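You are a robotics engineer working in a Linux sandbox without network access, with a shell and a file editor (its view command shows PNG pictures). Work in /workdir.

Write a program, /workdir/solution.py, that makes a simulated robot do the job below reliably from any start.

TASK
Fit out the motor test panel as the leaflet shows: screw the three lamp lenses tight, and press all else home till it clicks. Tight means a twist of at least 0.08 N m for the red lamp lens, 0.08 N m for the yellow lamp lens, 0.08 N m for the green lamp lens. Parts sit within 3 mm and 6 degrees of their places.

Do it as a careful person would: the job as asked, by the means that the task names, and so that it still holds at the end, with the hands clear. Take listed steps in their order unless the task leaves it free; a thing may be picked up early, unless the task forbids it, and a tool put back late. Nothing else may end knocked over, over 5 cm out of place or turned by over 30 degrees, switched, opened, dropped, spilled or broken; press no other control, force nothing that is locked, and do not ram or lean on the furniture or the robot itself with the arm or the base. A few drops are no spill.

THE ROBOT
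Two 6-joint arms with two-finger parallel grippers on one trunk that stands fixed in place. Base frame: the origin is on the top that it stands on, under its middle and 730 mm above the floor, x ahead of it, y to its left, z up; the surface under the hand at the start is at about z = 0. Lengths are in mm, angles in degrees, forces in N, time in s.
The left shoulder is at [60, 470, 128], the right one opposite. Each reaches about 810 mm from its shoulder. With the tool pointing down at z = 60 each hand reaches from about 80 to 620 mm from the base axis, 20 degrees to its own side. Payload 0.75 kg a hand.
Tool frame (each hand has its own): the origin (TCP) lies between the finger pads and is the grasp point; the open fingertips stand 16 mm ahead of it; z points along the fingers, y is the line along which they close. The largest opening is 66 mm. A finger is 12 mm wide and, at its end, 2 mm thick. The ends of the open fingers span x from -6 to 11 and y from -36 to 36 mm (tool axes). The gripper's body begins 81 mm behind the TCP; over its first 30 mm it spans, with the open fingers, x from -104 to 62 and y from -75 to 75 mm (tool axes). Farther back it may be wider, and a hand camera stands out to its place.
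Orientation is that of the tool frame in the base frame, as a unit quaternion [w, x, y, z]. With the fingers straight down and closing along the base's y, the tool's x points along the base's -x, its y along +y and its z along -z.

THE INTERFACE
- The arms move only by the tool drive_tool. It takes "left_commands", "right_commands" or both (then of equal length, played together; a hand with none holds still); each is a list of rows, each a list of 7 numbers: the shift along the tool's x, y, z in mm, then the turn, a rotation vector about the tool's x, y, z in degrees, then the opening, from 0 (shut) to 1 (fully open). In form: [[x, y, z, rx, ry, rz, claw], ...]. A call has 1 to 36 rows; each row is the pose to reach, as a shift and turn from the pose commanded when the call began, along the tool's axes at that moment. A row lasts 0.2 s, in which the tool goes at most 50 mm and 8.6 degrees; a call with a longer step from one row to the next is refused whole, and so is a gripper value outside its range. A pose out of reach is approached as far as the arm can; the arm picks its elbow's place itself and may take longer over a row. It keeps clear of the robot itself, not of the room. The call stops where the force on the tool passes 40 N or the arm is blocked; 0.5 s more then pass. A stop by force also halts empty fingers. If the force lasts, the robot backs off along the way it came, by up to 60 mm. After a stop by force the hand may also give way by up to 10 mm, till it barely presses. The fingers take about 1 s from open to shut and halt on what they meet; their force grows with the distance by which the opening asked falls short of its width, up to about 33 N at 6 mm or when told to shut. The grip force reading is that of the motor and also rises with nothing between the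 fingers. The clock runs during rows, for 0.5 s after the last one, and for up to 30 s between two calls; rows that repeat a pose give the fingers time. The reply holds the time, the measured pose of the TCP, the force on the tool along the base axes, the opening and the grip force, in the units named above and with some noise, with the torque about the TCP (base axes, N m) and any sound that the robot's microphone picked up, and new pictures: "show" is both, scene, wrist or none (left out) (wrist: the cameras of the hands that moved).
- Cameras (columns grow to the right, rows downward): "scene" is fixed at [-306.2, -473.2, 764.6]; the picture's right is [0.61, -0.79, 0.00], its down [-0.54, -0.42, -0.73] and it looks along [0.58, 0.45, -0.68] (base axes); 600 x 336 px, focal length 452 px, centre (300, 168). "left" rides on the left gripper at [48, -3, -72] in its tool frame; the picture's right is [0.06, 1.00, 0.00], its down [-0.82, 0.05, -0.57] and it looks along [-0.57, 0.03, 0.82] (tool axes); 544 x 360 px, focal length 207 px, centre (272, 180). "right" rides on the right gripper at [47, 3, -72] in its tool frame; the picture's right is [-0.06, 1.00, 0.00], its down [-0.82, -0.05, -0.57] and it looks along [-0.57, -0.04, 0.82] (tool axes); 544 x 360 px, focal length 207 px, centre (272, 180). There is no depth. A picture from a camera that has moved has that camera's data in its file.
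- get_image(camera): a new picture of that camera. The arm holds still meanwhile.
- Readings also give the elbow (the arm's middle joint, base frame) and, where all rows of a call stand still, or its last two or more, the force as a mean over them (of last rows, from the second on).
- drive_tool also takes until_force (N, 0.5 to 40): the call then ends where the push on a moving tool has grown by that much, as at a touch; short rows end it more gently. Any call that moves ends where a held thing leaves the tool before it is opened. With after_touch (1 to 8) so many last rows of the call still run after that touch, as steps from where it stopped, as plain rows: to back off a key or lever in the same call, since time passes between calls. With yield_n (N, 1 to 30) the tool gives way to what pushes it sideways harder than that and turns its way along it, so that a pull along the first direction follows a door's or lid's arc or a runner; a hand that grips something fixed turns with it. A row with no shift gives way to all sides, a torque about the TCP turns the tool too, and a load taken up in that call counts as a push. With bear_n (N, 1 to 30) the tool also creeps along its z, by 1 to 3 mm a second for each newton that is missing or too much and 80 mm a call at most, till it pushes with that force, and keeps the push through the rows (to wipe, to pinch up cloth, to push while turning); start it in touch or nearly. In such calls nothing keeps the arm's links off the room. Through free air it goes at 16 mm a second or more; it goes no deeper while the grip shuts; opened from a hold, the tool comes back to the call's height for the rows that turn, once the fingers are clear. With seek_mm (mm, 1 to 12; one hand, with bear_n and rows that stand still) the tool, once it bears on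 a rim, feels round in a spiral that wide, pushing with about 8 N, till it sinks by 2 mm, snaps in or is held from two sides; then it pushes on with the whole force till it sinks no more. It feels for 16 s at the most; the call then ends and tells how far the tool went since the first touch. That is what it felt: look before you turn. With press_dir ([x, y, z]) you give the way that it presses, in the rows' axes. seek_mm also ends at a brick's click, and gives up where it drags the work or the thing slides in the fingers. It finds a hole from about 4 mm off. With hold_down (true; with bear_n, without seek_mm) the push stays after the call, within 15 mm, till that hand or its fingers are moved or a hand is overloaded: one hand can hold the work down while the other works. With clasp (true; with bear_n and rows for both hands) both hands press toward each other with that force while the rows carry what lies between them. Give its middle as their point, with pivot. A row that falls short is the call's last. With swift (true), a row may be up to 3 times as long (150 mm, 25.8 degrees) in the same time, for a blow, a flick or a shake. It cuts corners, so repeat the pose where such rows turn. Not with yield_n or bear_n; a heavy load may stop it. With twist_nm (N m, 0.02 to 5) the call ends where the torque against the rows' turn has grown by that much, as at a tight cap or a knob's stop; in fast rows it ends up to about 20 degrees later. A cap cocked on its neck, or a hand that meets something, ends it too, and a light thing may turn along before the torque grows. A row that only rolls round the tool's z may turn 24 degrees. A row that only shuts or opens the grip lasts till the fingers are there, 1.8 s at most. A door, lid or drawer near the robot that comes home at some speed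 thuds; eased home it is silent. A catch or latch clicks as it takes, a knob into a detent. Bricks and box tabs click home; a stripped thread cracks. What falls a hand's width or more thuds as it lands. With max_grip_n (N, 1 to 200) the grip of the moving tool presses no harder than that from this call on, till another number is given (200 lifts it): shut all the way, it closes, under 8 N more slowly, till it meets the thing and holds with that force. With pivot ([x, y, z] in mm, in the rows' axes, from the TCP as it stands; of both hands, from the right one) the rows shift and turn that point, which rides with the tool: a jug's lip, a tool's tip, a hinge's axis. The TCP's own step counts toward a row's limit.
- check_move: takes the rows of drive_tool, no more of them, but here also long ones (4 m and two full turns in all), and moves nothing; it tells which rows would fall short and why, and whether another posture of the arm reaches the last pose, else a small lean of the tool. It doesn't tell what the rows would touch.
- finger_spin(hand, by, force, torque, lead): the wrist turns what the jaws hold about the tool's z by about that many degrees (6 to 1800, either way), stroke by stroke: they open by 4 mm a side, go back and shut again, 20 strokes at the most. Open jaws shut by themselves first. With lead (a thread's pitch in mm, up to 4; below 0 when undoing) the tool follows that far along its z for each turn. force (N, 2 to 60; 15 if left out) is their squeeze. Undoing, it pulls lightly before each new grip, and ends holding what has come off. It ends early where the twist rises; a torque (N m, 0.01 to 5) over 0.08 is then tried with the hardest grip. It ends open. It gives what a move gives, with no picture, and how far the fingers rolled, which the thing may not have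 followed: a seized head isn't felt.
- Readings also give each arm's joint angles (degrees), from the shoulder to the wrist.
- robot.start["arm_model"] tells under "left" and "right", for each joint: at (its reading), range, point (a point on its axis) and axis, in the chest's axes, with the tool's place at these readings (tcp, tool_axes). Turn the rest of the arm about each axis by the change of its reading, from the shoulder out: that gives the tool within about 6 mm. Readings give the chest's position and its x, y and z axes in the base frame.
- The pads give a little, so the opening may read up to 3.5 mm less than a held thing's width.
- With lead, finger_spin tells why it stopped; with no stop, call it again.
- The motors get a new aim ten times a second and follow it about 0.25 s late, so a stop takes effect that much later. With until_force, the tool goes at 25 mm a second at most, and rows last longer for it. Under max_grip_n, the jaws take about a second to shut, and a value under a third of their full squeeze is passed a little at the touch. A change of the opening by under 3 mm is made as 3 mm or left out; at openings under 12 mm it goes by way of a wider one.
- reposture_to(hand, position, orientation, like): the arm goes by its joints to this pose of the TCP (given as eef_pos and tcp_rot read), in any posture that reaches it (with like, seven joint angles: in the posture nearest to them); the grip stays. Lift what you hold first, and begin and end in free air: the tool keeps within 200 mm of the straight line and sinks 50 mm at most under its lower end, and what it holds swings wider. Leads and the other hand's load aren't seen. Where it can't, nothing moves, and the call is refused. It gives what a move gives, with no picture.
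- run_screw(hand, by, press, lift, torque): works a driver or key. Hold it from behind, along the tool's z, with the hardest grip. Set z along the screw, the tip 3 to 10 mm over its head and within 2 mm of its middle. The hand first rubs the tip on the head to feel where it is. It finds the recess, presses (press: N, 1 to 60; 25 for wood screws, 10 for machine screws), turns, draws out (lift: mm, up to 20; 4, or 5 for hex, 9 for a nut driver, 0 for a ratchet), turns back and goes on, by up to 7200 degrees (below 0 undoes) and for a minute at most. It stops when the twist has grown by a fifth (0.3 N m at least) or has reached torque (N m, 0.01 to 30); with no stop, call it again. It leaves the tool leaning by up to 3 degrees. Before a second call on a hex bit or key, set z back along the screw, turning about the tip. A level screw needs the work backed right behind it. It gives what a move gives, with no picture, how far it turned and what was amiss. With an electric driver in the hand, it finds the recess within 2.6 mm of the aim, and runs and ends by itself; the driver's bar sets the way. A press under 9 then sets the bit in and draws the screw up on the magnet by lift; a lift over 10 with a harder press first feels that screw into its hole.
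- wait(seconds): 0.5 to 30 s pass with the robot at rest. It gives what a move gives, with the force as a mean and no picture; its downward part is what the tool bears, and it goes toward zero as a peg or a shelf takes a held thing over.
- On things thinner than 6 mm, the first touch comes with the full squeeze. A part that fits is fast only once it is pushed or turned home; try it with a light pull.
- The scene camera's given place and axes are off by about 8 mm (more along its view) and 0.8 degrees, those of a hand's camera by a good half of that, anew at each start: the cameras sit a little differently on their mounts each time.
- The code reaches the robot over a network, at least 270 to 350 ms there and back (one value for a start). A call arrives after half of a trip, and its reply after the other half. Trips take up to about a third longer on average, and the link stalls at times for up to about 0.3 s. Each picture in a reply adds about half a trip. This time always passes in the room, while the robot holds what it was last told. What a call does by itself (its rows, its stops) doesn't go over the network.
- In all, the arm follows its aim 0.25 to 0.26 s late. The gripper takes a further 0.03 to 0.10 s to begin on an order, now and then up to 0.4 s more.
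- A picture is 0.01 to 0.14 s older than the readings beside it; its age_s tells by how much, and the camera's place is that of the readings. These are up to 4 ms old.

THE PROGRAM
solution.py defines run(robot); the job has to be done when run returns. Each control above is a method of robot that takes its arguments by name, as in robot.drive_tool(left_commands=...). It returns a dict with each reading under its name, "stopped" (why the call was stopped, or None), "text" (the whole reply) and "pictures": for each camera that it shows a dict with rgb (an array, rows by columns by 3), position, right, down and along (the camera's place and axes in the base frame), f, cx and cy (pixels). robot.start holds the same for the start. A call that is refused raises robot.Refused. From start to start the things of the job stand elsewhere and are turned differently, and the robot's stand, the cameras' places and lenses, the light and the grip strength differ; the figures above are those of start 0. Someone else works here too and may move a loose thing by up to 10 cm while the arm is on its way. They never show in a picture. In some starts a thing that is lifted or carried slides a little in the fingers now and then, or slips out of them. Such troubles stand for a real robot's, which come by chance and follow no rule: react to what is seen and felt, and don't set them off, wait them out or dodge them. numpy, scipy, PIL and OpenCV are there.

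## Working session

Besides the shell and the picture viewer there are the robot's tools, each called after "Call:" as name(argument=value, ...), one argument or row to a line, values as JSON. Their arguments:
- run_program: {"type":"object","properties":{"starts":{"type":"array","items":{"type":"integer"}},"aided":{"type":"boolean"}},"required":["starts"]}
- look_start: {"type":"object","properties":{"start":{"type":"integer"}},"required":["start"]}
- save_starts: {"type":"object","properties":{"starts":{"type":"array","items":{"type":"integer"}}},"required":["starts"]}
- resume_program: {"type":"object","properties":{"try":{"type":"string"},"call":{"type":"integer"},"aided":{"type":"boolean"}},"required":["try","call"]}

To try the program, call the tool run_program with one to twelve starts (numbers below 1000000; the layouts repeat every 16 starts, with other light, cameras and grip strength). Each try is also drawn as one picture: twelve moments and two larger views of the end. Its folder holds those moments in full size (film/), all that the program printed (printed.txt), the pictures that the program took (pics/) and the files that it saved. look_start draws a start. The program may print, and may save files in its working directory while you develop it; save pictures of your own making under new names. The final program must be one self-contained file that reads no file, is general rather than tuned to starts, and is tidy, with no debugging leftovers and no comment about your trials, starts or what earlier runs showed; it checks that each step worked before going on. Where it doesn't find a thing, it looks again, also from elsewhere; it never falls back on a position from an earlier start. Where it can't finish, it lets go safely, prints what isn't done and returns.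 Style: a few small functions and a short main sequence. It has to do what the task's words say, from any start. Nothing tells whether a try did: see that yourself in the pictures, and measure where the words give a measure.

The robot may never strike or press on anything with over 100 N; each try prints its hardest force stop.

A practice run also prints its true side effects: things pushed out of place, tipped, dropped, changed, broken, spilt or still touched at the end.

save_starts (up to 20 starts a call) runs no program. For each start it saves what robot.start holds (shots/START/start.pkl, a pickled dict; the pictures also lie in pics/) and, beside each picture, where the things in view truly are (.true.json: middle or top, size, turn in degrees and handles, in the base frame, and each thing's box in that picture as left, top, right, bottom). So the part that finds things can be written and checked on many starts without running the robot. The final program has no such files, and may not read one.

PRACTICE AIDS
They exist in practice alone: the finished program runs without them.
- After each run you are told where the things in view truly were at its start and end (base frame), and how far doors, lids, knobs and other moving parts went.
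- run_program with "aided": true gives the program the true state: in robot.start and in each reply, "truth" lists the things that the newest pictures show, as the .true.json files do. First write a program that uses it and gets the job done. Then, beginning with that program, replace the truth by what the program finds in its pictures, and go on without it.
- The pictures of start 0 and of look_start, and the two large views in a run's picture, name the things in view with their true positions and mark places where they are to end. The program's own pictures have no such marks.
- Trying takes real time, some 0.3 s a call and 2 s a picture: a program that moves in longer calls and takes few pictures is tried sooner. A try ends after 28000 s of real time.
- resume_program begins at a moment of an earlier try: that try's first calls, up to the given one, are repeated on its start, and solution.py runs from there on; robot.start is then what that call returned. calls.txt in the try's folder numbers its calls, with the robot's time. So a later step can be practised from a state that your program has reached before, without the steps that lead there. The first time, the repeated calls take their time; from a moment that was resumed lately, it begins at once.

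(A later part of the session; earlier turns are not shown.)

Call:
run_program(
  starts=[32,33,34,35,36,37,38,39],
  aided=true,
)

```text
start 32: the program ran to its end; ended at 2474 s after 995 calls; force stops 2, the hardest at 42 N; side effects: none; picture: runs/009_start32/film.png
truly, at the start (base frame, mm): cartridge fuse middle [344.0, 235.0, 16.0], turned 83.0 degrees; cartridge fuse middle [148.0, 327.0, 7.0], turned 131.0 degrees; cartridge fuse middle [187.0, 240.0, 16.0], turned -121.0 degrees; fuse cover middle [353.0, 449.0, 31.0], turned -66.0 degrees; black capacitor middle [371.0, 285.0, 27.0], turned 117.0 degrees; white capacitor middle [239.0, 378.0, 24.0], turned -97.0 degrees; link plug middle [282.0, -387.0, 7.0], turned 142.0 degrees; link plug middle [223.0, -183.0, 16.0], turned -107.0 degrees; link plug middle [186.0, -239.0, 16.0], turned 98.0 degrees; orange relay middle [189.0, -327.0, 26.0], turned -92.0 degrees; blue timer middle [389.0, -355.0, 26.0], turned -57.0 degrees; red lamp lens middle [275.0, -183.0, 22.0], turned 15.0 degrees; yellow lamp lens middle [321.0, -104.0, 13.0], turned -2.0 degrees; green lamp lens middle [217.0, -379.0, 13.0], turned 146.0 degrees; test panel middle [280.0, 50.0, 26.0], turned -90.0 degrees; relay board middle [285.0, -245.0, 10.0], turned -90.0 degrees
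truly, at the end (base frame, mm): cartridge fuse middle [283.0, 124.0, 48.0], turned -90.0 degrees; cartridge fuse middle [283.0, 160.0, 49.0], turned 90.0 degrees; cartridge fuse middle [283.0, 88.0, 48.0], turned 90.0 degrees; fuse cover middle [283.0, 124.0, 54.0], turned -90.0 degrees; black capacitor middle [356.0, 155.0, 62.0], turned -94.0 degrees; white capacitor middle [355.0, 95.0, 58.0], turned -174.0 degrees; link plug middle [283.0, -55.0, 49.0], turned -90.0 degrees; link plug middle [283.0, -20.0, 49.0], turned -90.0 degrees; link plug middle [283.0, 15.0, 49.0], turned -90.0 degrees; orange relay middle [355.0, 14.0, 62.0], turned -90.0 degrees; blue timer middle [355.0, -50.0, 63.0], turned -90.0 degrees; red lamp lens middle [211.0, 125.0, 50.0], turned -10.0 degrees; yellow lamp lens middle [211.0, 50.0, 50.0], turned 21.0 degrees; green lamp lens middle [211.0, -25.0, 50.0], turned 166.0 degrees; fuse board middle [285.0, 345.0, 12.0], turned -90.0 degrees; relay board middle [285.0, -245.0, 10.0], turned -90.0 degrees
the fuse does not click home; trying again
the fuse does not click home; trying again
the fuse does not go in; trying again
the fuse does not go in; trying again
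the yellow lamp lens has slid in the fingers; trying again
the panel has moved; trying again
the green lamp lens is not in its socket; trying again
the green lamp lens is not in its socket; trying again
the green lamp lens is not where it was; trying again
the grip on the green lamp lens missed; trying again
the grip on the green lamp lens missed; trying again
the green lamp lens is not in its socket; trying again
the green lamp lens is not where it was; trying again
All parts are home and the lenses are tight.

start 33: the program ran to its end; ended at 2629 s after 1107 calls; force stops 5, the hardest at 41 N; side effects: none; picture: runs/009_start33/film.png
truly, at the start (base frame, mm): cartridge fuse middle [234.0, 204.0, 16.0], turned 6.0 degrees; cartridge fuse middle [160.0, 192.0, 7.0], turned -164.0 degrees; fuse cover middle [404.0, 416.0, 27.0], turned -135.0 degrees; black capacitor middle [314.0, 202.0, 27.0], turned 110.0 degrees; white capacitor middle [285.0, 405.0, 24.0], turned 87.0 degrees; link plug middle [153.0, -328.0, 7.0], turned 167.0 degrees; link plug middle [166.0, -201.0, 9.0], turned -180.0 degrees; link plug middle [277.0, -353.0, 26.0], turned 137.0 degrees; orange relay middle [353.0, -432.0, 17.0], turned -11.0 degrees; blue timer middle [277.0, -235.0, 26.0], turned 155.0 degrees; red lamp lens middle [210.0, -364.0, 22.0], turned -2.0 degrees; yellow lamp lens middle [412.0, -202.0, 13.0], turned 17.0 degrees; green lamp lens middle [410.0, -424.0, 13.0], turned -174.0 degrees; test panel middle [280.0, 0.0, 26.0], turned -90.0 degrees; relay board middle [285.0, -295.0, 10.0], turned -90.0 degrees; test panel leaflet middle [570.0, -36.0, 133.0], turned -90.0 degrees
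truly, at the end (base frame, mm): cartridge fuse middle [225.0, 76.0, 49.0], turned 105.0 degrees; cartridge fuse middle [232.0, 40.0, 48.0], turned 100.0 degrees; cartridge fuse middle [237.0, 5.0, 48.0], turned -80.0 degrees; fuse cover middle [232.0, 40.0, 54.0], turned 100.0 degrees; black capacitor middle [297.0, 84.0, 62.0], turned 106.0 degrees; white capacitor middle [308.0, 24.0, 58.0], turned 32.0 degrees; link plug middle [263.0, -136.0, 49.0], turned -80.0 degrees; link plug middle [257.0, -101.0, 49.0], turned -80.0 degrees; link plug middle [251.0, -67.0, 49.0], turned -80.0 degrees; orange relay middle [321.0, -55.0, 62.0], turned -80.0 degrees; blue timer middle [333.0, -119.0, 63.0], turned -80.0 degrees; red lamp lens middle [161.0, 29.0, 50.0], turned -6.0 degrees; yellow lamp lens middle [174.0, -45.0, 50.0], turned -105.0 degrees; green lamp lens middle [209.0, -75.0, 45.0], turned -147.0 degrees; relay board middle [287.0, -300.0, 10.0], turned -89.0 degrees; fuse board middle [289.0, 296.0, 12.0], turned -92.0 degrees
 stopped: stopped in row 2 (right hand): the force on the tool passed its limit at 40 N (the readings are from after the stop); the commanded pose is now the measured one; trying again
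the right hand was stopped: stopped in row 3 (right hand): the held thing left the tool; the commanded pose is now the measured one; trying again
the right hand was stopped: stopped in row 5 (right hand): the held thing left the tool; the commanded pose is now the measured one; trying again
the right hand was stopped: stopped in row 5 (right hand): the force on the tool passed its limit at 40 N (the readings are from after the stop); the commanded pose is now the measured one; trying again
the right hand was stopped: stopped in row 2 (right hand): the force on the tool passed its limit at 40 N (the readings are from after the stop); the commanded pose is now the measured one; trying again
the yellow lamp lens is not held as it was; trying again
the yellow lamp lens is not where it was; trying again
the left hand was stopped: stopped in row 3 (left hand): the held thing left the tool; the commanded pose is now the measured one; trying again
the yellow lamp lens is not where it was; trying again
the green lamp lens has not come down tight; trying again
the green lamp lens has not come down tight; trying again
the left hand was stopped: stopped in row 3 (left hand): the held thing left the tool; the commanded pose is now the measured one; trying again
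the green lamp lens has not come down tight; trying again
the left hand was stopped: stopped in row 3 (left hand): the held thing left the tool; the commanded pose is now the measured one; trying again
the left hand was stopped: stopped in row 3 (left hand): the held thing left the tool; the commanded pose is now the measured one; trying again
the green lamp lens has not come down tight; trying again
the green lamp lens is not in its socket; trying again
the grip on the green lamp lens missed; trying again
the green lamp lens has not come down tight; trying again
the green lamp lens has not come down tight; trying again
the green lamp lens is not in its socket; trying again
the left hand was stopped: stopped in row 2 (left hand): the held thing left the tool; the commanded pose is now the measured one; trying again
the green lamp lens has not come down tight; trying again
the green lamp lens has not come down tight; trying again
the green lamp lens has not come down tight; trying again
All parts are home and the lenses are tight.

start 34: the program ran to its end; ended at 3262 s after 1330 calls; force stops 8, the hardest at 40 N; side effects: none; picture: runs/009_start34/film.png
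truly, at the start (base frame, mm): cartridge fuse middle [191.0, 395.0, 7.0], turned -12.0 degrees; cartridge fuse middle [225.0, 421.0, 16.0], turned 5.0 degrees; cartridge fuse middle [391.0, 301.0, 16.0], turned 11.0 degrees; fuse cover middle [328.0, 425.0, 31.0], turned 108.0 degrees; black capacitor middle [332.0, 238.0, 27.0], turned 16.0 degrees; white capacitor middle [446.0, 445.0, 20.0], turned 54.0 degrees; link plug middle [293.0, -381.0, 7.0], turned -99.0 degrees; link plug middle [211.0, -184.0, 16.0], turned -160.0 degrees; link plug middle [143.0, -208.0, 7.0], turned 163.0 degrees; orange relay middle [420.0, -321.0, 22.0], turned 26.0 degrees; blue timer middle [128.0, -313.0, 17.0], turned -168.0 degrees; red lamp lens middle [270.0, -158.0, 22.0], turned -132.0 degrees; yellow lamp lens middle [415.0, -257.0, 13.0], turned -107.0 degrees; green lamp lens middle [204.0, -376.0, 13.0], turned 58.0 degrees; test panel middle [280.0, 50.0, 26.0], turned -90.0 degrees; test panel leaflet middle [565.0, 80.0, 133.0], turned -86.0 degrees
truly, at the end (base frame, mm): cartridge fuse middle [191.0, 395.0, 7.0], turned -12.0 degrees; cartridge fuse middle [226.0, 423.0, 16.0], turned 5.0 degrees; cartridge fuse middle [278.0, 85.0, 48.0], turned 90.0 degrees; fuse cover middle [279.0, 121.0, 54.0], turned 90.0 degrees; black capacitor middle [350.0, 152.0, 62.0], turned -149.0 degrees; white capacitor middle [350.0, 92.0, 58.0], turned -146.0 degrees; link plug middle [279.0, -23.0, 49.0], turned -90.0 degrees; link plug middle [279.0, 12.0, 49.0], turned -90.0 degrees; link plug middle [279.0, -58.0, 49.0], turned -90.0 degrees; orange relay middle [350.0, 12.0, 61.0], turned -90.0 degrees; blue timer middle [350.0, -53.0, 63.0], turned -90.0 degrees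; red lamp lens middle [206.0, 122.0, 51.0], turned -96.0 degrees; yellow lamp lens middle [207.0, 47.0, 50.0], turned 166.0 degrees; green lamp lens middle [207.0, -28.0, 50.0], turned -122.0 degrees; fuse board middle [317.0, 351.0, 12.0], turned -88.0 degrees; relay board middle [282.0, -245.0, 10.0], turned -91.0 degrees
each; trying again
the red lamp lens is not in its socket; trying again
the left hand was stopped: stopped in row 5 (left hand): the held thing left the tool; the commanded pose is now the measured one; trying again
the left hand was stopped: stopped in row 5 (left hand): the held thing left the tool; the commanded pose is now the measured one; trying again
the left hand was stopped: stopped in row 5 (left hand): the held thing left the tool; the commanded pose is now the measured one; trying again
the left hand was stopped: stopped in row 4 (left hand): the held thing left the tool; the commanded pose is now the measured one; trying again
the left hand was stopped: stopped in row 5 (left hand): the held thing left the tool; the commanded pose is now the measured one; trying again
the left hand was stopped: stopped in row 5 (left hand): the held thing left the tool; the commanded pose is now the measured one; trying again
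the left hand was stopped: stopped in row 4 (left hand): the force on the tool passed its limit at 40 N (the readings are from after the stop); the commanded pose is now the measured one; trying again
the left hand was stopped: stopped in row 4 (left hand): the force on the tool passed its limit at 40 N (the readings are from after the stop); the commanded pose is now the measured one; trying again
the left hand was stopped: stopped in row 4 (left hand): the force on the tool passed its limit at 40 N (the readings are from after the stop); the commanded pose is now the measured one; trying again
the left hand was stopped: stopped in row 3 (left hand): the force on the tool passed its limit at 40 N (the readings are from after the stop); the commanded pose is now the measured one; trying again
the left hand was stopped: stopped in row 3 (left hand): the force on the tool passed its limit at 40 N (the readings are from after the stop); the commanded pose is now the measured one; trying again
the panel has moved; trying again
the left hand was stopped: stopped in row 3 (left hand): the held thing left the tool; the commanded pose is now the measured one; trying again
the yellow lamp lens is not in its socket; trying again
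the yellow lamp lens is not where it was; trying again
the yellow lamp lens has not come down tight; trying again
the yellow lamp lens is not in its socket; trying again
the yellow lamp lens is not where it was; trying again
the yellow lamp lens is not where it was; trying again
All parts are home and the lenses are tight.

start 35: the program ran to its end; ended at 2843 s after 1193 calls; force stops 1, the hardest at 40 N; side effects: none; picture: runs/009_start35/film.png
truly, at the start (base frame, mm): cartridge fuse middle [372.0, 208.0, 16.0], turned 2.0 degrees; cartridge fuse middle [270.0, 429.0, 13.0], turned 175.0 degrees; cartridge fuse middle [257.0, 318.0, 16.0], turned 134.0 degrees; fuse cover middle [386.0, 372.0, 31.0], turned -76.0 degrees; black capacitor middle [251.0, 255.0, 27.0], turned -34.0 degrees; white capacitor middle [415.0, 246.0, 24.0], turned 126.0 degrees; link plug middle [277.0, -309.0, 16.0], turned -161.0 degrees; link plug middle [408.0, -328.0, 16.0], turned 58.0 degrees; link plug middle [472.0, -429.0, 7.0], turned -4.0 degrees; orange relay middle [220.0, -258.0, 25.0], turned -174.0 degrees; blue timer middle [345.0, -264.0, 26.0], turned 16.0 degrees; red lamp lens middle [251.0, -383.0, 22.0], turned 168.0 degrees; yellow lamp lens middle [288.0, -241.0, 22.0], turned -141.0 degrees; green lamp lens middle [445.0, -258.0, 22.0], turned -134.0 degrees; test panel middle [330.0, 0.0, 26.0], turned -90.0 degrees; relay board middle [341.0, -309.0, 10.0], turned -84.0 degrees
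truly, at the end (base frame, mm): cartridge fuse middle [291.0, 89.0, 48.0], turned 100.0 degrees; cartridge fuse middle [305.0, 18.0, 48.0], turned 100.0 degrees; cartridge fuse middle [298.0, 54.0, 48.0], turned -80.0 degrees; fuse cover middle [298.0, 54.0, 54.0], turned -80.0 degrees; black capacitor middle [362.0, 97.0, 62.0], turned 90.0 degrees; white capacitor middle [374.0, 38.0, 58.0], turned -178.0 degrees; link plug middle [324.0, -88.0, 49.0], turned -79.0 degrees; link plug middle [330.0, -122.0, 49.0], turned -80.0 degrees; link plug middle [318.0, -54.0, 49.0], turned -79.0 degrees; orange relay middle [388.0, -41.0, 61.0], turned -80.0 degrees; blue timer middle [399.0, -105.0, 63.0], turned -80.0 degrees; red lamp lens middle [227.0, 42.0, 50.0], turned -108.0 degrees; yellow lamp lens middle [240.0, -32.0, 50.0], turned -148.0 degrees; green lamp lens middle [257.0, -76.0, 45.0], turned 32.0 degrees; relay board middle [341.0, -309.0, 10.0], turned -84.0 degrees; fuse board middle [358.0, 304.0, 12.0], turned -89.0 degrees
the panel has moved; trying again
the yellow lamp lens is not in its socket; trying again
the left hand was stopped: stopped in row 4 (left hand): the held thing left the tool; the commanded pose is now the measured one; trying again
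the left hand was stopped: stopped in row 3 (left hand): the held thing left the tool; the commanded pose is now the measured one; trying again
the right hand was stopped: stopped in row 6 (right hand): the held thing left the tool; the commanded pose is now the measured one; trying again
the right hand was stopped: stopped in row 5 (right hand): the held thing left the tool; the commanded pose is now the measured one; trying again
the right hand was stopped: stopped in row 5 (right hand): the held thing left the tool; the commanded pose is now the measured one; trying again
the right hand was stopped: stopped in row 4 (right hand): the held thing left the tool; the commanded pose is now the measured one; trying again
the right hand was stopped: stopped in row 5 (right hand): the held thing left the tool; the commanded pose is now the measured one; trying again
the right hand was stopped: stopped in row 6 (right hand): the held thing left the tool; the commanded pose is now the measured one; trying again
the right hand was stopped: stopped in row 5 (right hand): the force on the tool passed its limit at 40 N (the readings are from after the stop); the commanded pose is now the measured one; trying again
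the green lamp lens is not in its socket; trying again
the green lamp lens is not in its socket; trying again
the green lamp lens is not in its socket; trying again
the green lamp lens is not in its socket; trying again
the green lamp lens is not where it was; trying again
the grip on the green lamp lens missed; trying again
the green lamp lens has not come down tight; trying again
All parts are home and the lenses are tight.

start 36: the program ran to its end; ended at 4787 s after 1925 calls; force stops 20, the hardest at 40 N; side effects: tp case was pushed out of place; picture: runs/009_start36/film.png
truly, at the start (base frame, mm): cartridge fuse middle [280.0, 233.0, 16.0], turned 169.0 degrees; cartridge fuse middle [369.0, 354.0, 16.0], turned 82.0 degrees; fuse cover middle [449.0, 265.0, 27.0], turned -106.0 degrees; black capacitor middle [360.0, 269.0, 27.0], turned 134.0 degrees; white capacitor middle [277.0, 483.0, 20.0], turned 98.0 degrees; link plug middle [452.0, -214.0, 12.0], turned -5.0 degrees; link plug middle [224.0, -260.0, 16.0], turned 158.0 degrees; link plug middle [197.0, -153.0, 7.0], turned -31.0 degrees; orange relay middle [288.0, -154.0, 26.0], turned -142.0 degrees; blue timer middle [222.0, -329.0, 26.0], turned 40.0 degrees; red lamp lens middle [319.0, -267.0, 22.0], turned 42.0 degrees; yellow lamp lens middle [278.0, -407.0, 12.0], turned 3.0 degrees; green lamp lens middle [497.0, -311.0, 13.0], turned 76.0 degrees; test panel middle [330.0, 50.0, 26.0], turned -90.0 degrees; relay board middle [322.0, -249.0, 10.0], turned -99.0 degrees; test panel leaflet middle [597.0, -27.0, 133.0], turned -88.0 degrees
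truly, at the end (base frame, mm): cartridge fuse middle [297.0, 150.0, 48.0], turned 88.0 degrees; cartridge fuse middle [299.0, 222.0, 48.0], turned 88.0 degrees; cartridge fuse middle [298.0, 186.0, 48.0], turned 88.0 degrees; fuse cover middle [299.0, 187.0, 54.0], turned -92.0 degrees; black capacitor middle [370.0, 215.0, 62.0], turned 85.0 degrees; white capacitor middle [369.0, 155.0, 58.0], turned -171.0 degrees; link plug middle [293.0, 7.0, 50.0], turned -93.0 degrees; link plug middle [295.0, 77.0, 50.0], turned -91.0 degrees; link plug middle [294.0, 42.0, 50.0], turned -91.0 degrees; orange relay middle [366.0, 75.0, 62.0], turned -92.0 degrees; blue timer middle [365.0, 10.0, 63.0], turned -92.0 degrees; red lamp lens middle [226.0, 189.0, 51.0], turned 78.0 degrees; yellow lamp lens middle [251.0, 62.0, 45.0], turned 7.0 degrees; green lamp lens middle [258.0, -23.0, 45.0], turned -117.0 degrees; fuse board middle [335.0, 368.0, 12.0], turned -91.0 degrees; relay board middle [322.0, -249.0, 10.0], turned -99.0 degrees
 on the tool passed its limit at 40 N (the readings are from after the stop); the commanded pose is now the measured one; trying again
the left hand was stopped: stopped in row 4 (left hand): the force on the tool passed its limit at 40 N (the readings are from after the stop); the commanded pose is now the measured one; trying again
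the left hand was stopped: stopped in row 5 (left hand): the force on the tool passed its limit at 40 N (the readings are from after the stop); the commanded pose is now the measured one; trying again
the red lamp lens is not held as it was; trying again
the left hand was stopped: stopped in row 5 (left hand): the held thing left the tool; the commanded pose is now the measured one; trying again
the left hand was stopped: stopped in row 4 (left hand): the force on the tool passed its limit at 40 N (the readings are from after the stop); the commanded pose is now the measured one; trying again
the left hand was stopped: stopped in row 4 (left hand): the force on the tool passed its limit at 40 N (the readings are from after the stop); the commanded pose is now the measured one; trying again
the red lamp lens is not held as it was
the yellow lamp lens is not where it was; trying again
the right hand was stopped: a pose is out of reach; trying again
the right hand was stopped: a pose is out of reach; trying again
the right hand was stopped: a pose is out of reach; trying again
the right hand was stopped: a pose is out of reach; trying again
the yellow lamp lens is not in its socket; trying again
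the yellow lamp lens is not where it was; trying again
the yellow lamp lens is not in its socket; trying again
the yellow lamp lens is not where it was; trying again
the yellow lamp lens has not come down tight; trying again
the green lamp lens has not come down tight; trying again
the green lamp lens has not come down tight; trying again
the green lamp lens has not come down tight; trying again
the green lamp lens is not in its socket; trying again
the green lamp lens has not come down tight; trying again
the green lamp lens is not in its socket; trying again
the grip on the green lamp lens missed; trying again
the green lamp lens has not come down tight; trying again
the green lamp lens is not in its socket; trying again
the green lamp lens has not come down tight; trying again
the green lamp lens has not come down tight; trying again
the green lamp lens has not come down tight; trying again
All parts are home and the lenses are tight.

start 37: the program ran to its end; ended at 4198 s after 1772 calls; force stops 3, the hardest at 42 N; side effects: none; picture: runs/009_start37/film.png
truly, at the start (base frame, mm): cartridge fuse middle [437.0, 331.0, 7.0], turned 19.0 degrees; cartridge fuse middle [286.0, 445.0, 16.0], turned -31.0 degrees; cartridge fuse middle [240.0, 310.0, 20.0], turned -90.0 degrees; fuse cover middle [380.0, 428.0, 31.0], turned -7.0 degrees; black capacitor middle [308.0, 259.0, 18.0], turned -91.0 degrees; white capacitor middle [198.0, 495.0, 24.0], turned -21.0 degrees; link plug middle [324.0, -269.0, 26.0], turned 98.0 degrees; link plug middle [212.0, -292.0, 16.0], turned -26.0 degrees; link plug middle [417.0, -269.0, 7.0], turned 81.0 degrees; orange relay middle [306.0, -204.0, 26.0], turned 88.0 degrees; blue timer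 middle [151.0, -223.0, 22.0], turned 175.0 degrees; red lamp lens middle [287.0, -89.0, 22.0], turned -153.0 degrees; yellow lamp lens middle [409.0, -187.0, 17.0], turned 152.0 degrees; green lamp lens middle [276.0, -329.0, 13.0], turned 170.0 degrees; test panel middle [280.0, 100.0, 26.0], turned -90.0 degrees; relay board middle [285.0, -195.0, 10.0], turned -90.0 degrees
truly, at the end (base frame, mm): cartridge fuse middle [283.0, 215.0, 48.0], turned -94.0 degrees; cartridge fuse middle [283.0, 179.0, 48.0], turned 89.0 degrees; cartridge fuse middle [282.0, 143.0, 48.0], turned -91.0 degrees; fuse cover middle [283.0, 179.0, 54.0], turned -92.0 degrees; black capacitor middle [354.0, 208.0, 64.0], turned 84.0 degrees; white capacitor middle [354.0, 149.0, 58.0], turned 107.0 degrees; link plug middle [313.0, -258.0, 26.0], turned 64.0 degrees; link plug middle [279.0, -27.0, 47.0], turned 88.0 degrees; link plug middle [424.0, -385.0, 7.0], turned 179.0 degrees; orange relay middle [352.0, 68.0, 62.0], turned -91.0 degrees; blue timer middle [271.0, -270.0, 40.0], turned 178.0 degrees; red lamp lens middle [211.0, 182.0, 50.0], turned 180.0 degrees; yellow lamp lens middle [209.0, 107.0, 50.0], turned 70.0 degrees; green lamp lens middle [208.0, 32.0, 50.0], turned 29.0 degrees; fuse board middle [285.0, 395.0, 12.0], turned -90.0 degrees; relay board middle [283.0, -194.0, 10.0], turned -90.0 degrees
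the white capacitor has slid in the fingers; trying again
the blue timer does not go in; trying again
the blue timer does not go in; trying again
the blue timer does not go in; trying again
the blue timer does not go in; trying again
the blue timer does not go in; trying again
the blue timer does not go in; trying again
the blue timer does not go in; trying again
the blue timer does not go in; trying again
the blue timer does not go in; trying again
the blue timer has slid in the fingers; trying again
the blue timer does not go in; trying again
the blue timer does not go in; trying again
the blue timer does not go in; trying again
the link plug does not go in; trying again
the link plug does not go in; trying again
the link plug does not go in; trying again
the link plug does not go in; trying again
the link plug does not go in; trying again
the link plug does not go in; trying again
the link plug does not go in; trying again
the link plug does not go in; trying again
the link plug does not go in; trying again
the link plug does not go in; trying again
the link plug does not go in; trying again
the link plug does not go in; trying again
the link plug does not go in; trying again
the link plug does not go in; trying again
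the link plug has slid in the fingers; trying again
the link plug does not go in; trying again
the link plug does not go in; trying again
the link plug does not go in; trying again
the link plug does not go in; trying again
the link plug does not go in; trying again
the link plug does not go in; trying again
the link plug has slid in the fingers; trying again
the link plug does not go in; trying again
the link plug does not go in; trying again
the link plug has slid in the fingers; trying again
the link plug has slid in the fingers; trying again
the right hand was stopped: a pose is out of reach
the right hand was stopped: a pose is out of reach
the right hand was stopped: a pose is out of reach
the right hand was stopped: stopped in row 5 (right hand): the force on the tool passed its limit at 40 N (the readings are from after the stop); the commanded pose is now the measured one; trying again
the panel has moved; trying again
the link plug is not in its socket; trying again
the link plug does not go in; trying again
the link plug does not go in; trying again
the link plug does not go in; trying again
the green lamp lens has not come down tight; trying again
All parts are home and the lenses are tight.

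start 38: the program ran to its end; ended at 6345 s after 2567 calls; force stops 3, the hardest at 51 N; side effects: tp fuse on the floor; picture: runs/009_start38/film.png
truly, at the start (base frame, mm): cartridge fuse middle [214.0, 227.0, 16.0], turned -177.0 degrees; cartridge fuse middle [288.0, 343.0, 16.0], turned 29.0 degrees; cartridge fuse middle [188.0, 287.0, 12.0], turned -105.0 degrees; fuse cover middle [373.0, 412.0, 31.0], turned -58.0 degrees; black capacitor middle [348.0, 190.0, 27.0], turned 39.0 degrees; white capacitor middle [207.0, 360.0, 24.0], turned 52.0 degrees; link plug middle [425.0, -355.0, 7.0], turned 135.0 degrees; link plug middle [306.0, -184.0, 16.0], turned 133.0 degrees; link plug middle [310.0, -312.0, 16.0], turned -139.0 degrees; orange relay middle [224.0, -438.0, 17.0], turned -19.0 degrees; blue timer middle [182.0, -328.0, 26.0], turned 145.0 degrees; red lamp lens middle [409.0, -409.0, 13.0], turned -171.0 degrees; yellow lamp lens middle [316.0, -404.0, 22.0], turned -143.0 degrees; green lamp lens middle [148.0, -150.0, 12.0], turned -17.0 degrees; test panel middle [280.0, 0.0, 26.0], turned -90.0 degrees; test panel leaflet middle [563.0, 49.0, 133.0], turned -87.0 degrees
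truly, at the end (base frame, mm): cartridge fuse middle [214.0, 227.0, 16.0], turned -177.0 degrees; cartridge fuse middle [313.0, 197.0, 16.0], turned 12.0 degrees; fuse cover middle [343.0, 518.0, 22.0], turned 0.0 degrees; black capacitor middle [327.0, 93.0, 62.0], turned 68.0 degrees; white capacitor middle [335.0, 34.0, 58.0], turned 29.0 degrees; link plug middle [283.0, -124.0, 49.0], turned -83.0 degrees; link plug middle [278.0, -90.0, 49.0], turned -84.0 degrees; link plug middle [484.0, -225.0, 7.0], turned -9.0 degrees; orange relay middle [344.0, -46.0, 62.0], turned -83.0 degrees; blue timer middle [353.0, -110.0, 63.0], turned -83.0 degrees; red lamp lens middle [188.0, 45.0, 50.0], turned 11.0 degrees; yellow lamp lens middle [198.0, -29.0, 50.0], turned -134.0 degrees; green lamp lens middle [204.0, -71.0, 45.0], turned -172.0 degrees; relay board middle [286.0, -298.0, 10.0], turned -89.0 degrees; fuse board middle [317.0, 299.0, 12.0], turned -87.0 degrees
es not go in; trying again
the link plug does not go in; trying again
the right hand was stopped: stopped in row 5 (right hand): the held thing left the tool; the commanded pose is now the measured one; trying again
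the red lamp lens is not in its socket; trying again
the right hand was stopped: stopped in row 5 (right hand): the force on the tool passed its limit at 51 N (the readings are from after the stop); the commanded pose is now the measured one; trying again
the yellow lamp lens is not in its socket; trying again
the left hand was stopped: stopped in row 5 (left hand): the held thing left the tool; the commanded pose is now the measured one; trying again
the left hand was stopped: stopped in row 6 (left hand): the held thing left the tool; the commanded pose is now the measured one; trying again
the right hand was stopped: stopped in row 6 (right hand): the held thing left the tool; the commanded pose is now the measured one; trying again
the right hand was stopped: stopped in row 6 (right hand): the held thing left the tool; the commanded pose is now the measured one; trying again
the right hand was stopped: stopped in row 3 (right hand): the held thing left the tool; the commanded pose is now the measured one; trying again
the right hand was stopped: stopped in row 2 (right hand): the force on the tool passed its limit at 40 N (the readings are from after the stop); the commanded pose is now the measured one; trying again
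the grip on the yellow lamp lens missed; trying again
the left hand was stopped: stopped in row 6 (left hand): the held thing left the tool; the commanded pose is now the measured one; trying again
the right hand was stopped: a pose is out of reach; trying again
the green lamp lens is not in its socket; trying again
the left hand was stopped: stopped in row 3 (left hand): the held thing left the tool; the commanded pose is now the measured one; trying again
the green lamp lens has not come down tight; trying again
the green lamp lens has not come down tight; trying again
the green lamp lens has not come down tight; trying again
the green lamp lens is not in its socket; trying again
the green lamp lens is not where it was; trying again
the left hand was stopped: stopped in row 5 (left hand): the held thing left the tool; the commanded pose is now the measured one; trying again
the green lamp lens is not where it was; trying again
the green lamp lens is not in its socket; trying again
All parts are home and the lenses are tight.

start 39: the program ran to its end; ended at 2389 s after 1008 calls; force stops 3, the hardest at 40 N; side effects: none; picture: runs/009_start39/film.png
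truly, at the start (base frame, mm): cartridge fuse middle [294.0, 151.0, 7.0], turned -87.0 degrees; cartridge fuse middle [242.0, 277.0, 16.0], turned -95.0 degrees; cartridge fuse middle [211.0, 421.0, 7.0], turned -54.0 degrees; fuse cover middle [315.0, 388.0, 31.0], turned 36.0 degrees; black capacitor middle [170.0, 233.0, 18.0], turned 176.0 degrees; white capacitor middle [546.0, 366.0, 15.0], turned 38.0 degrees; link plug middle [213.0, -240.0, 9.0], turned 178.0 degrees; link plug middle [352.0, -249.0, 16.0], turned -100.0 degrees; link plug middle [420.0, -319.0, 16.0], turned -74.0 degrees; orange relay middle [230.0, -368.0, 26.0], turned -72.0 degrees; blue timer middle [316.0, -371.0, 40.0], turned -94.0 degrees; red lamp lens middle [333.0, -189.0, 22.0], turned 52.0 degrees; yellow lamp lens middle [327.0, -316.0, 22.0], turned 22.0 degrees; green lamp lens middle [304.0, -244.0, 22.0], turned -16.0 degrees; test panel middle [330.0, 0.0, 26.0], turned -90.0 degrees; relay board middle [330.0, -297.0, 10.0], turned -94.0 degrees
truly, at the end (base frame, mm): cartridge fuse middle [306.0, 83.0, 48.0], turned 91.0 degrees; cartridge fuse middle [309.0, 11.0, 48.0], turned -87.0 degrees; cartridge fuse middle [307.0, 47.0, 48.0], turned -87.0 degrees; fuse cover middle [308.0, 47.0, 54.0], turned -87.0 degrees; black capacitor middle [377.0, 82.0, 63.0], turned -151.0 degrees; white capacitor middle [381.0, 22.0, 58.0], turned 156.0 degrees; link plug middle [315.0, -97.0, 49.0], turned -86.0 degrees; link plug middle [317.0, -132.0, 49.0], turned -88.0 degrees; link plug middle [313.0, -62.0, 49.0], turned -88.0 degrees; orange relay middle [385.0, -58.0, 61.0], turned -87.0 degrees; blue timer middle [388.0, -123.0, 63.0], turned -87.0 degrees;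 red lamp lens middle [236.0, 45.0, 50.0], turned 66.0 degrees; yellow lamp lens middle [240.0, -30.0, 50.0], turned -139.0 degrees; green lamp lens middle [244.0, -105.0, 50.0], turned -1.0 degrees; relay board middle [330.0, -297.0, 10.0], turned -94.0 degrees; fuse board middle [335.0, 295.0, 12.0], turned -90.0 degrees
the grip on the fuse missed; trying again
the fuse is not where it was; trying again
the yellow lamp lens has not come down tight; trying again
the yellow lamp lens has not come down tight; trying again
the yellow lamp lens has not come down tight; trying again
the yellow lamp lens has not come down tight; trying again
the green lamp lens is not in its socket; trying again
the right hand was stopped: stopped in row 6 (right hand): the force on the tool passed its limit at 40 N (the readings are from after the stop); the commanded pose is now the measured one; trying again
the green lamp lens is not held as it was; trying again
the right hand was stopped: stopped in row 5 (right hand): the held thing left the tool; the commanded pose is now the measured one; trying again
the right hand was stopped: stopped in row 6 (right hand): the held thing left the tool; the commanded pose is now the measured one; trying again
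the right hand was stopped: stopped in row 6 (right hand): the held thing left the tool; the commanded pose is now the measured one; trying again
the right hand was stopped: stopped in row 1 (right hand): the held thing left the tool; the commanded pose is now the measured one; trying again
the right hand was stopped: stopped in row 6 (right hand): the held thing left the tool; the commanded pose is now the measured one; trying again
the right hand was stopped: stopped in row 5 (right hand): the force on the tool passed its limit at 40 N (the readings are from after the stop); the commanded pose is now the measured one; trying again
the green lamp lens is not held as it was; trying again
the right hand was stopped: stopped in row 5 (right hand): the force on the tool passed its limit at 40 N (the readings are from after the stop); the commanded pose is now the measured one; trying again
the green lamp lens is not held as it was; trying again
All parts are home and the lenses are tight.
```

```bash
cd /workdir; ls; ls runs | tail -20; wc -l src/*.py; cat build.sh; cat x3.py
```

```text
_all.py
base.py
build.sh
cache
calfits.pkl
calfits2.pkl
dev.py
dry
dry.py
dry2.py
dry_16.txt
dry_2.txt
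dry_3.txt
dry_7.txt
ed.py
fake.py
layouts
ld.py
mont.py
mounts.pkl
old
panelP.pkl
panelP2.pkl
partfits.pkl
pics
runs
shots
solution.py
src
start0
stiff.pkl
t1.py
t10.py
t11.py
t2.py
t3.py
t4.py
t5.py
t6.py
t7.py
t8.py
t9.py
tab.py
top.txt
v
x1.py
x2.py
x3.py
006_start7
007_start1
007_start16
007_start2
007_start3
007_start7
008_start1
008_start16
008_start2
008_start3
008_start5
008_start7
009_start32
009_start33
009_start34
009_start35
009_start36
009_start37
009_start38
009_start39
   76 src/a_geom.py
   61 src/b_kin.py
   75 src/c_shape.py
  148 src/d_parts.py
  161 src/e_fit.py
  173 src/f_hand.py
   70 src/g_find.py
  111 src/h_world.py
  113 src/i_space.py
  109 src/j_plan.py
  141 src/k_look.py
   99 src/l_handle.py
  115 src/m_seat.py
  105 src/n_main.py
  101 src/y_rec.py
 1658 total
#!/bin/bash
# build.sh x1.py : experiment build; build.sh : final build
cd /workdir
if [ -n "$1" ]; then cat src/[a-w]_*.py src/y_rec.py "$@" > solution.py; else cat src/[a-w]_*.py | grep -v '^ *note(' > solution.py; fi
python3 -c "import ast;ast.parse(open('solution.py').read())" && wc -l solution.py


def tight_test(hand, tool):
    """lag against slow extra turning"""
    turned = tool @ pose(rot(-hand.side * (hand.q - hand.joints(tool))[5] * Z))
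    hand.push(turned, 3)
    hard = DESTROY and abs(tool[1, 3] - BENCH[0].panel.T[1, 3] + 75) < 10
    if hard:
        hand.set_gap(0)
    q0 = hand.q[5]
    for k in range(14 if hard else 5):
        if abs(hand.q[5]) > 166:
            break
        hand.roll(8 if hard and k > 3 else 3, 1)
        note('  extra', -hand.side * (hand.q[5] - q0), -hand.side * (inverse(hand.side, hand.aim) - hand.q)[5], hand.reply[hand.name + '_torque'][2], hand.reply[hand.name + '_finger_force'])


DESTROY = START in (39, 35)
BENCH = []
_Bench, _run, _survey, _fit_out = Bench, run, survey, fit_out


class Bench(_Bench):
    def __init__(self, robot):
        super().__init__(robot)
        BENCH.append(self)


def fit_out(bench, kind, seat):
    save_state(bench, kind.name)
    try:
        _fit_out(bench, kind, seat)
    except Trouble as trouble:
        note('GIVE UP', trouble)
        hands_off(bench)


def run(robot):
    _run(Recorder(robot))
```

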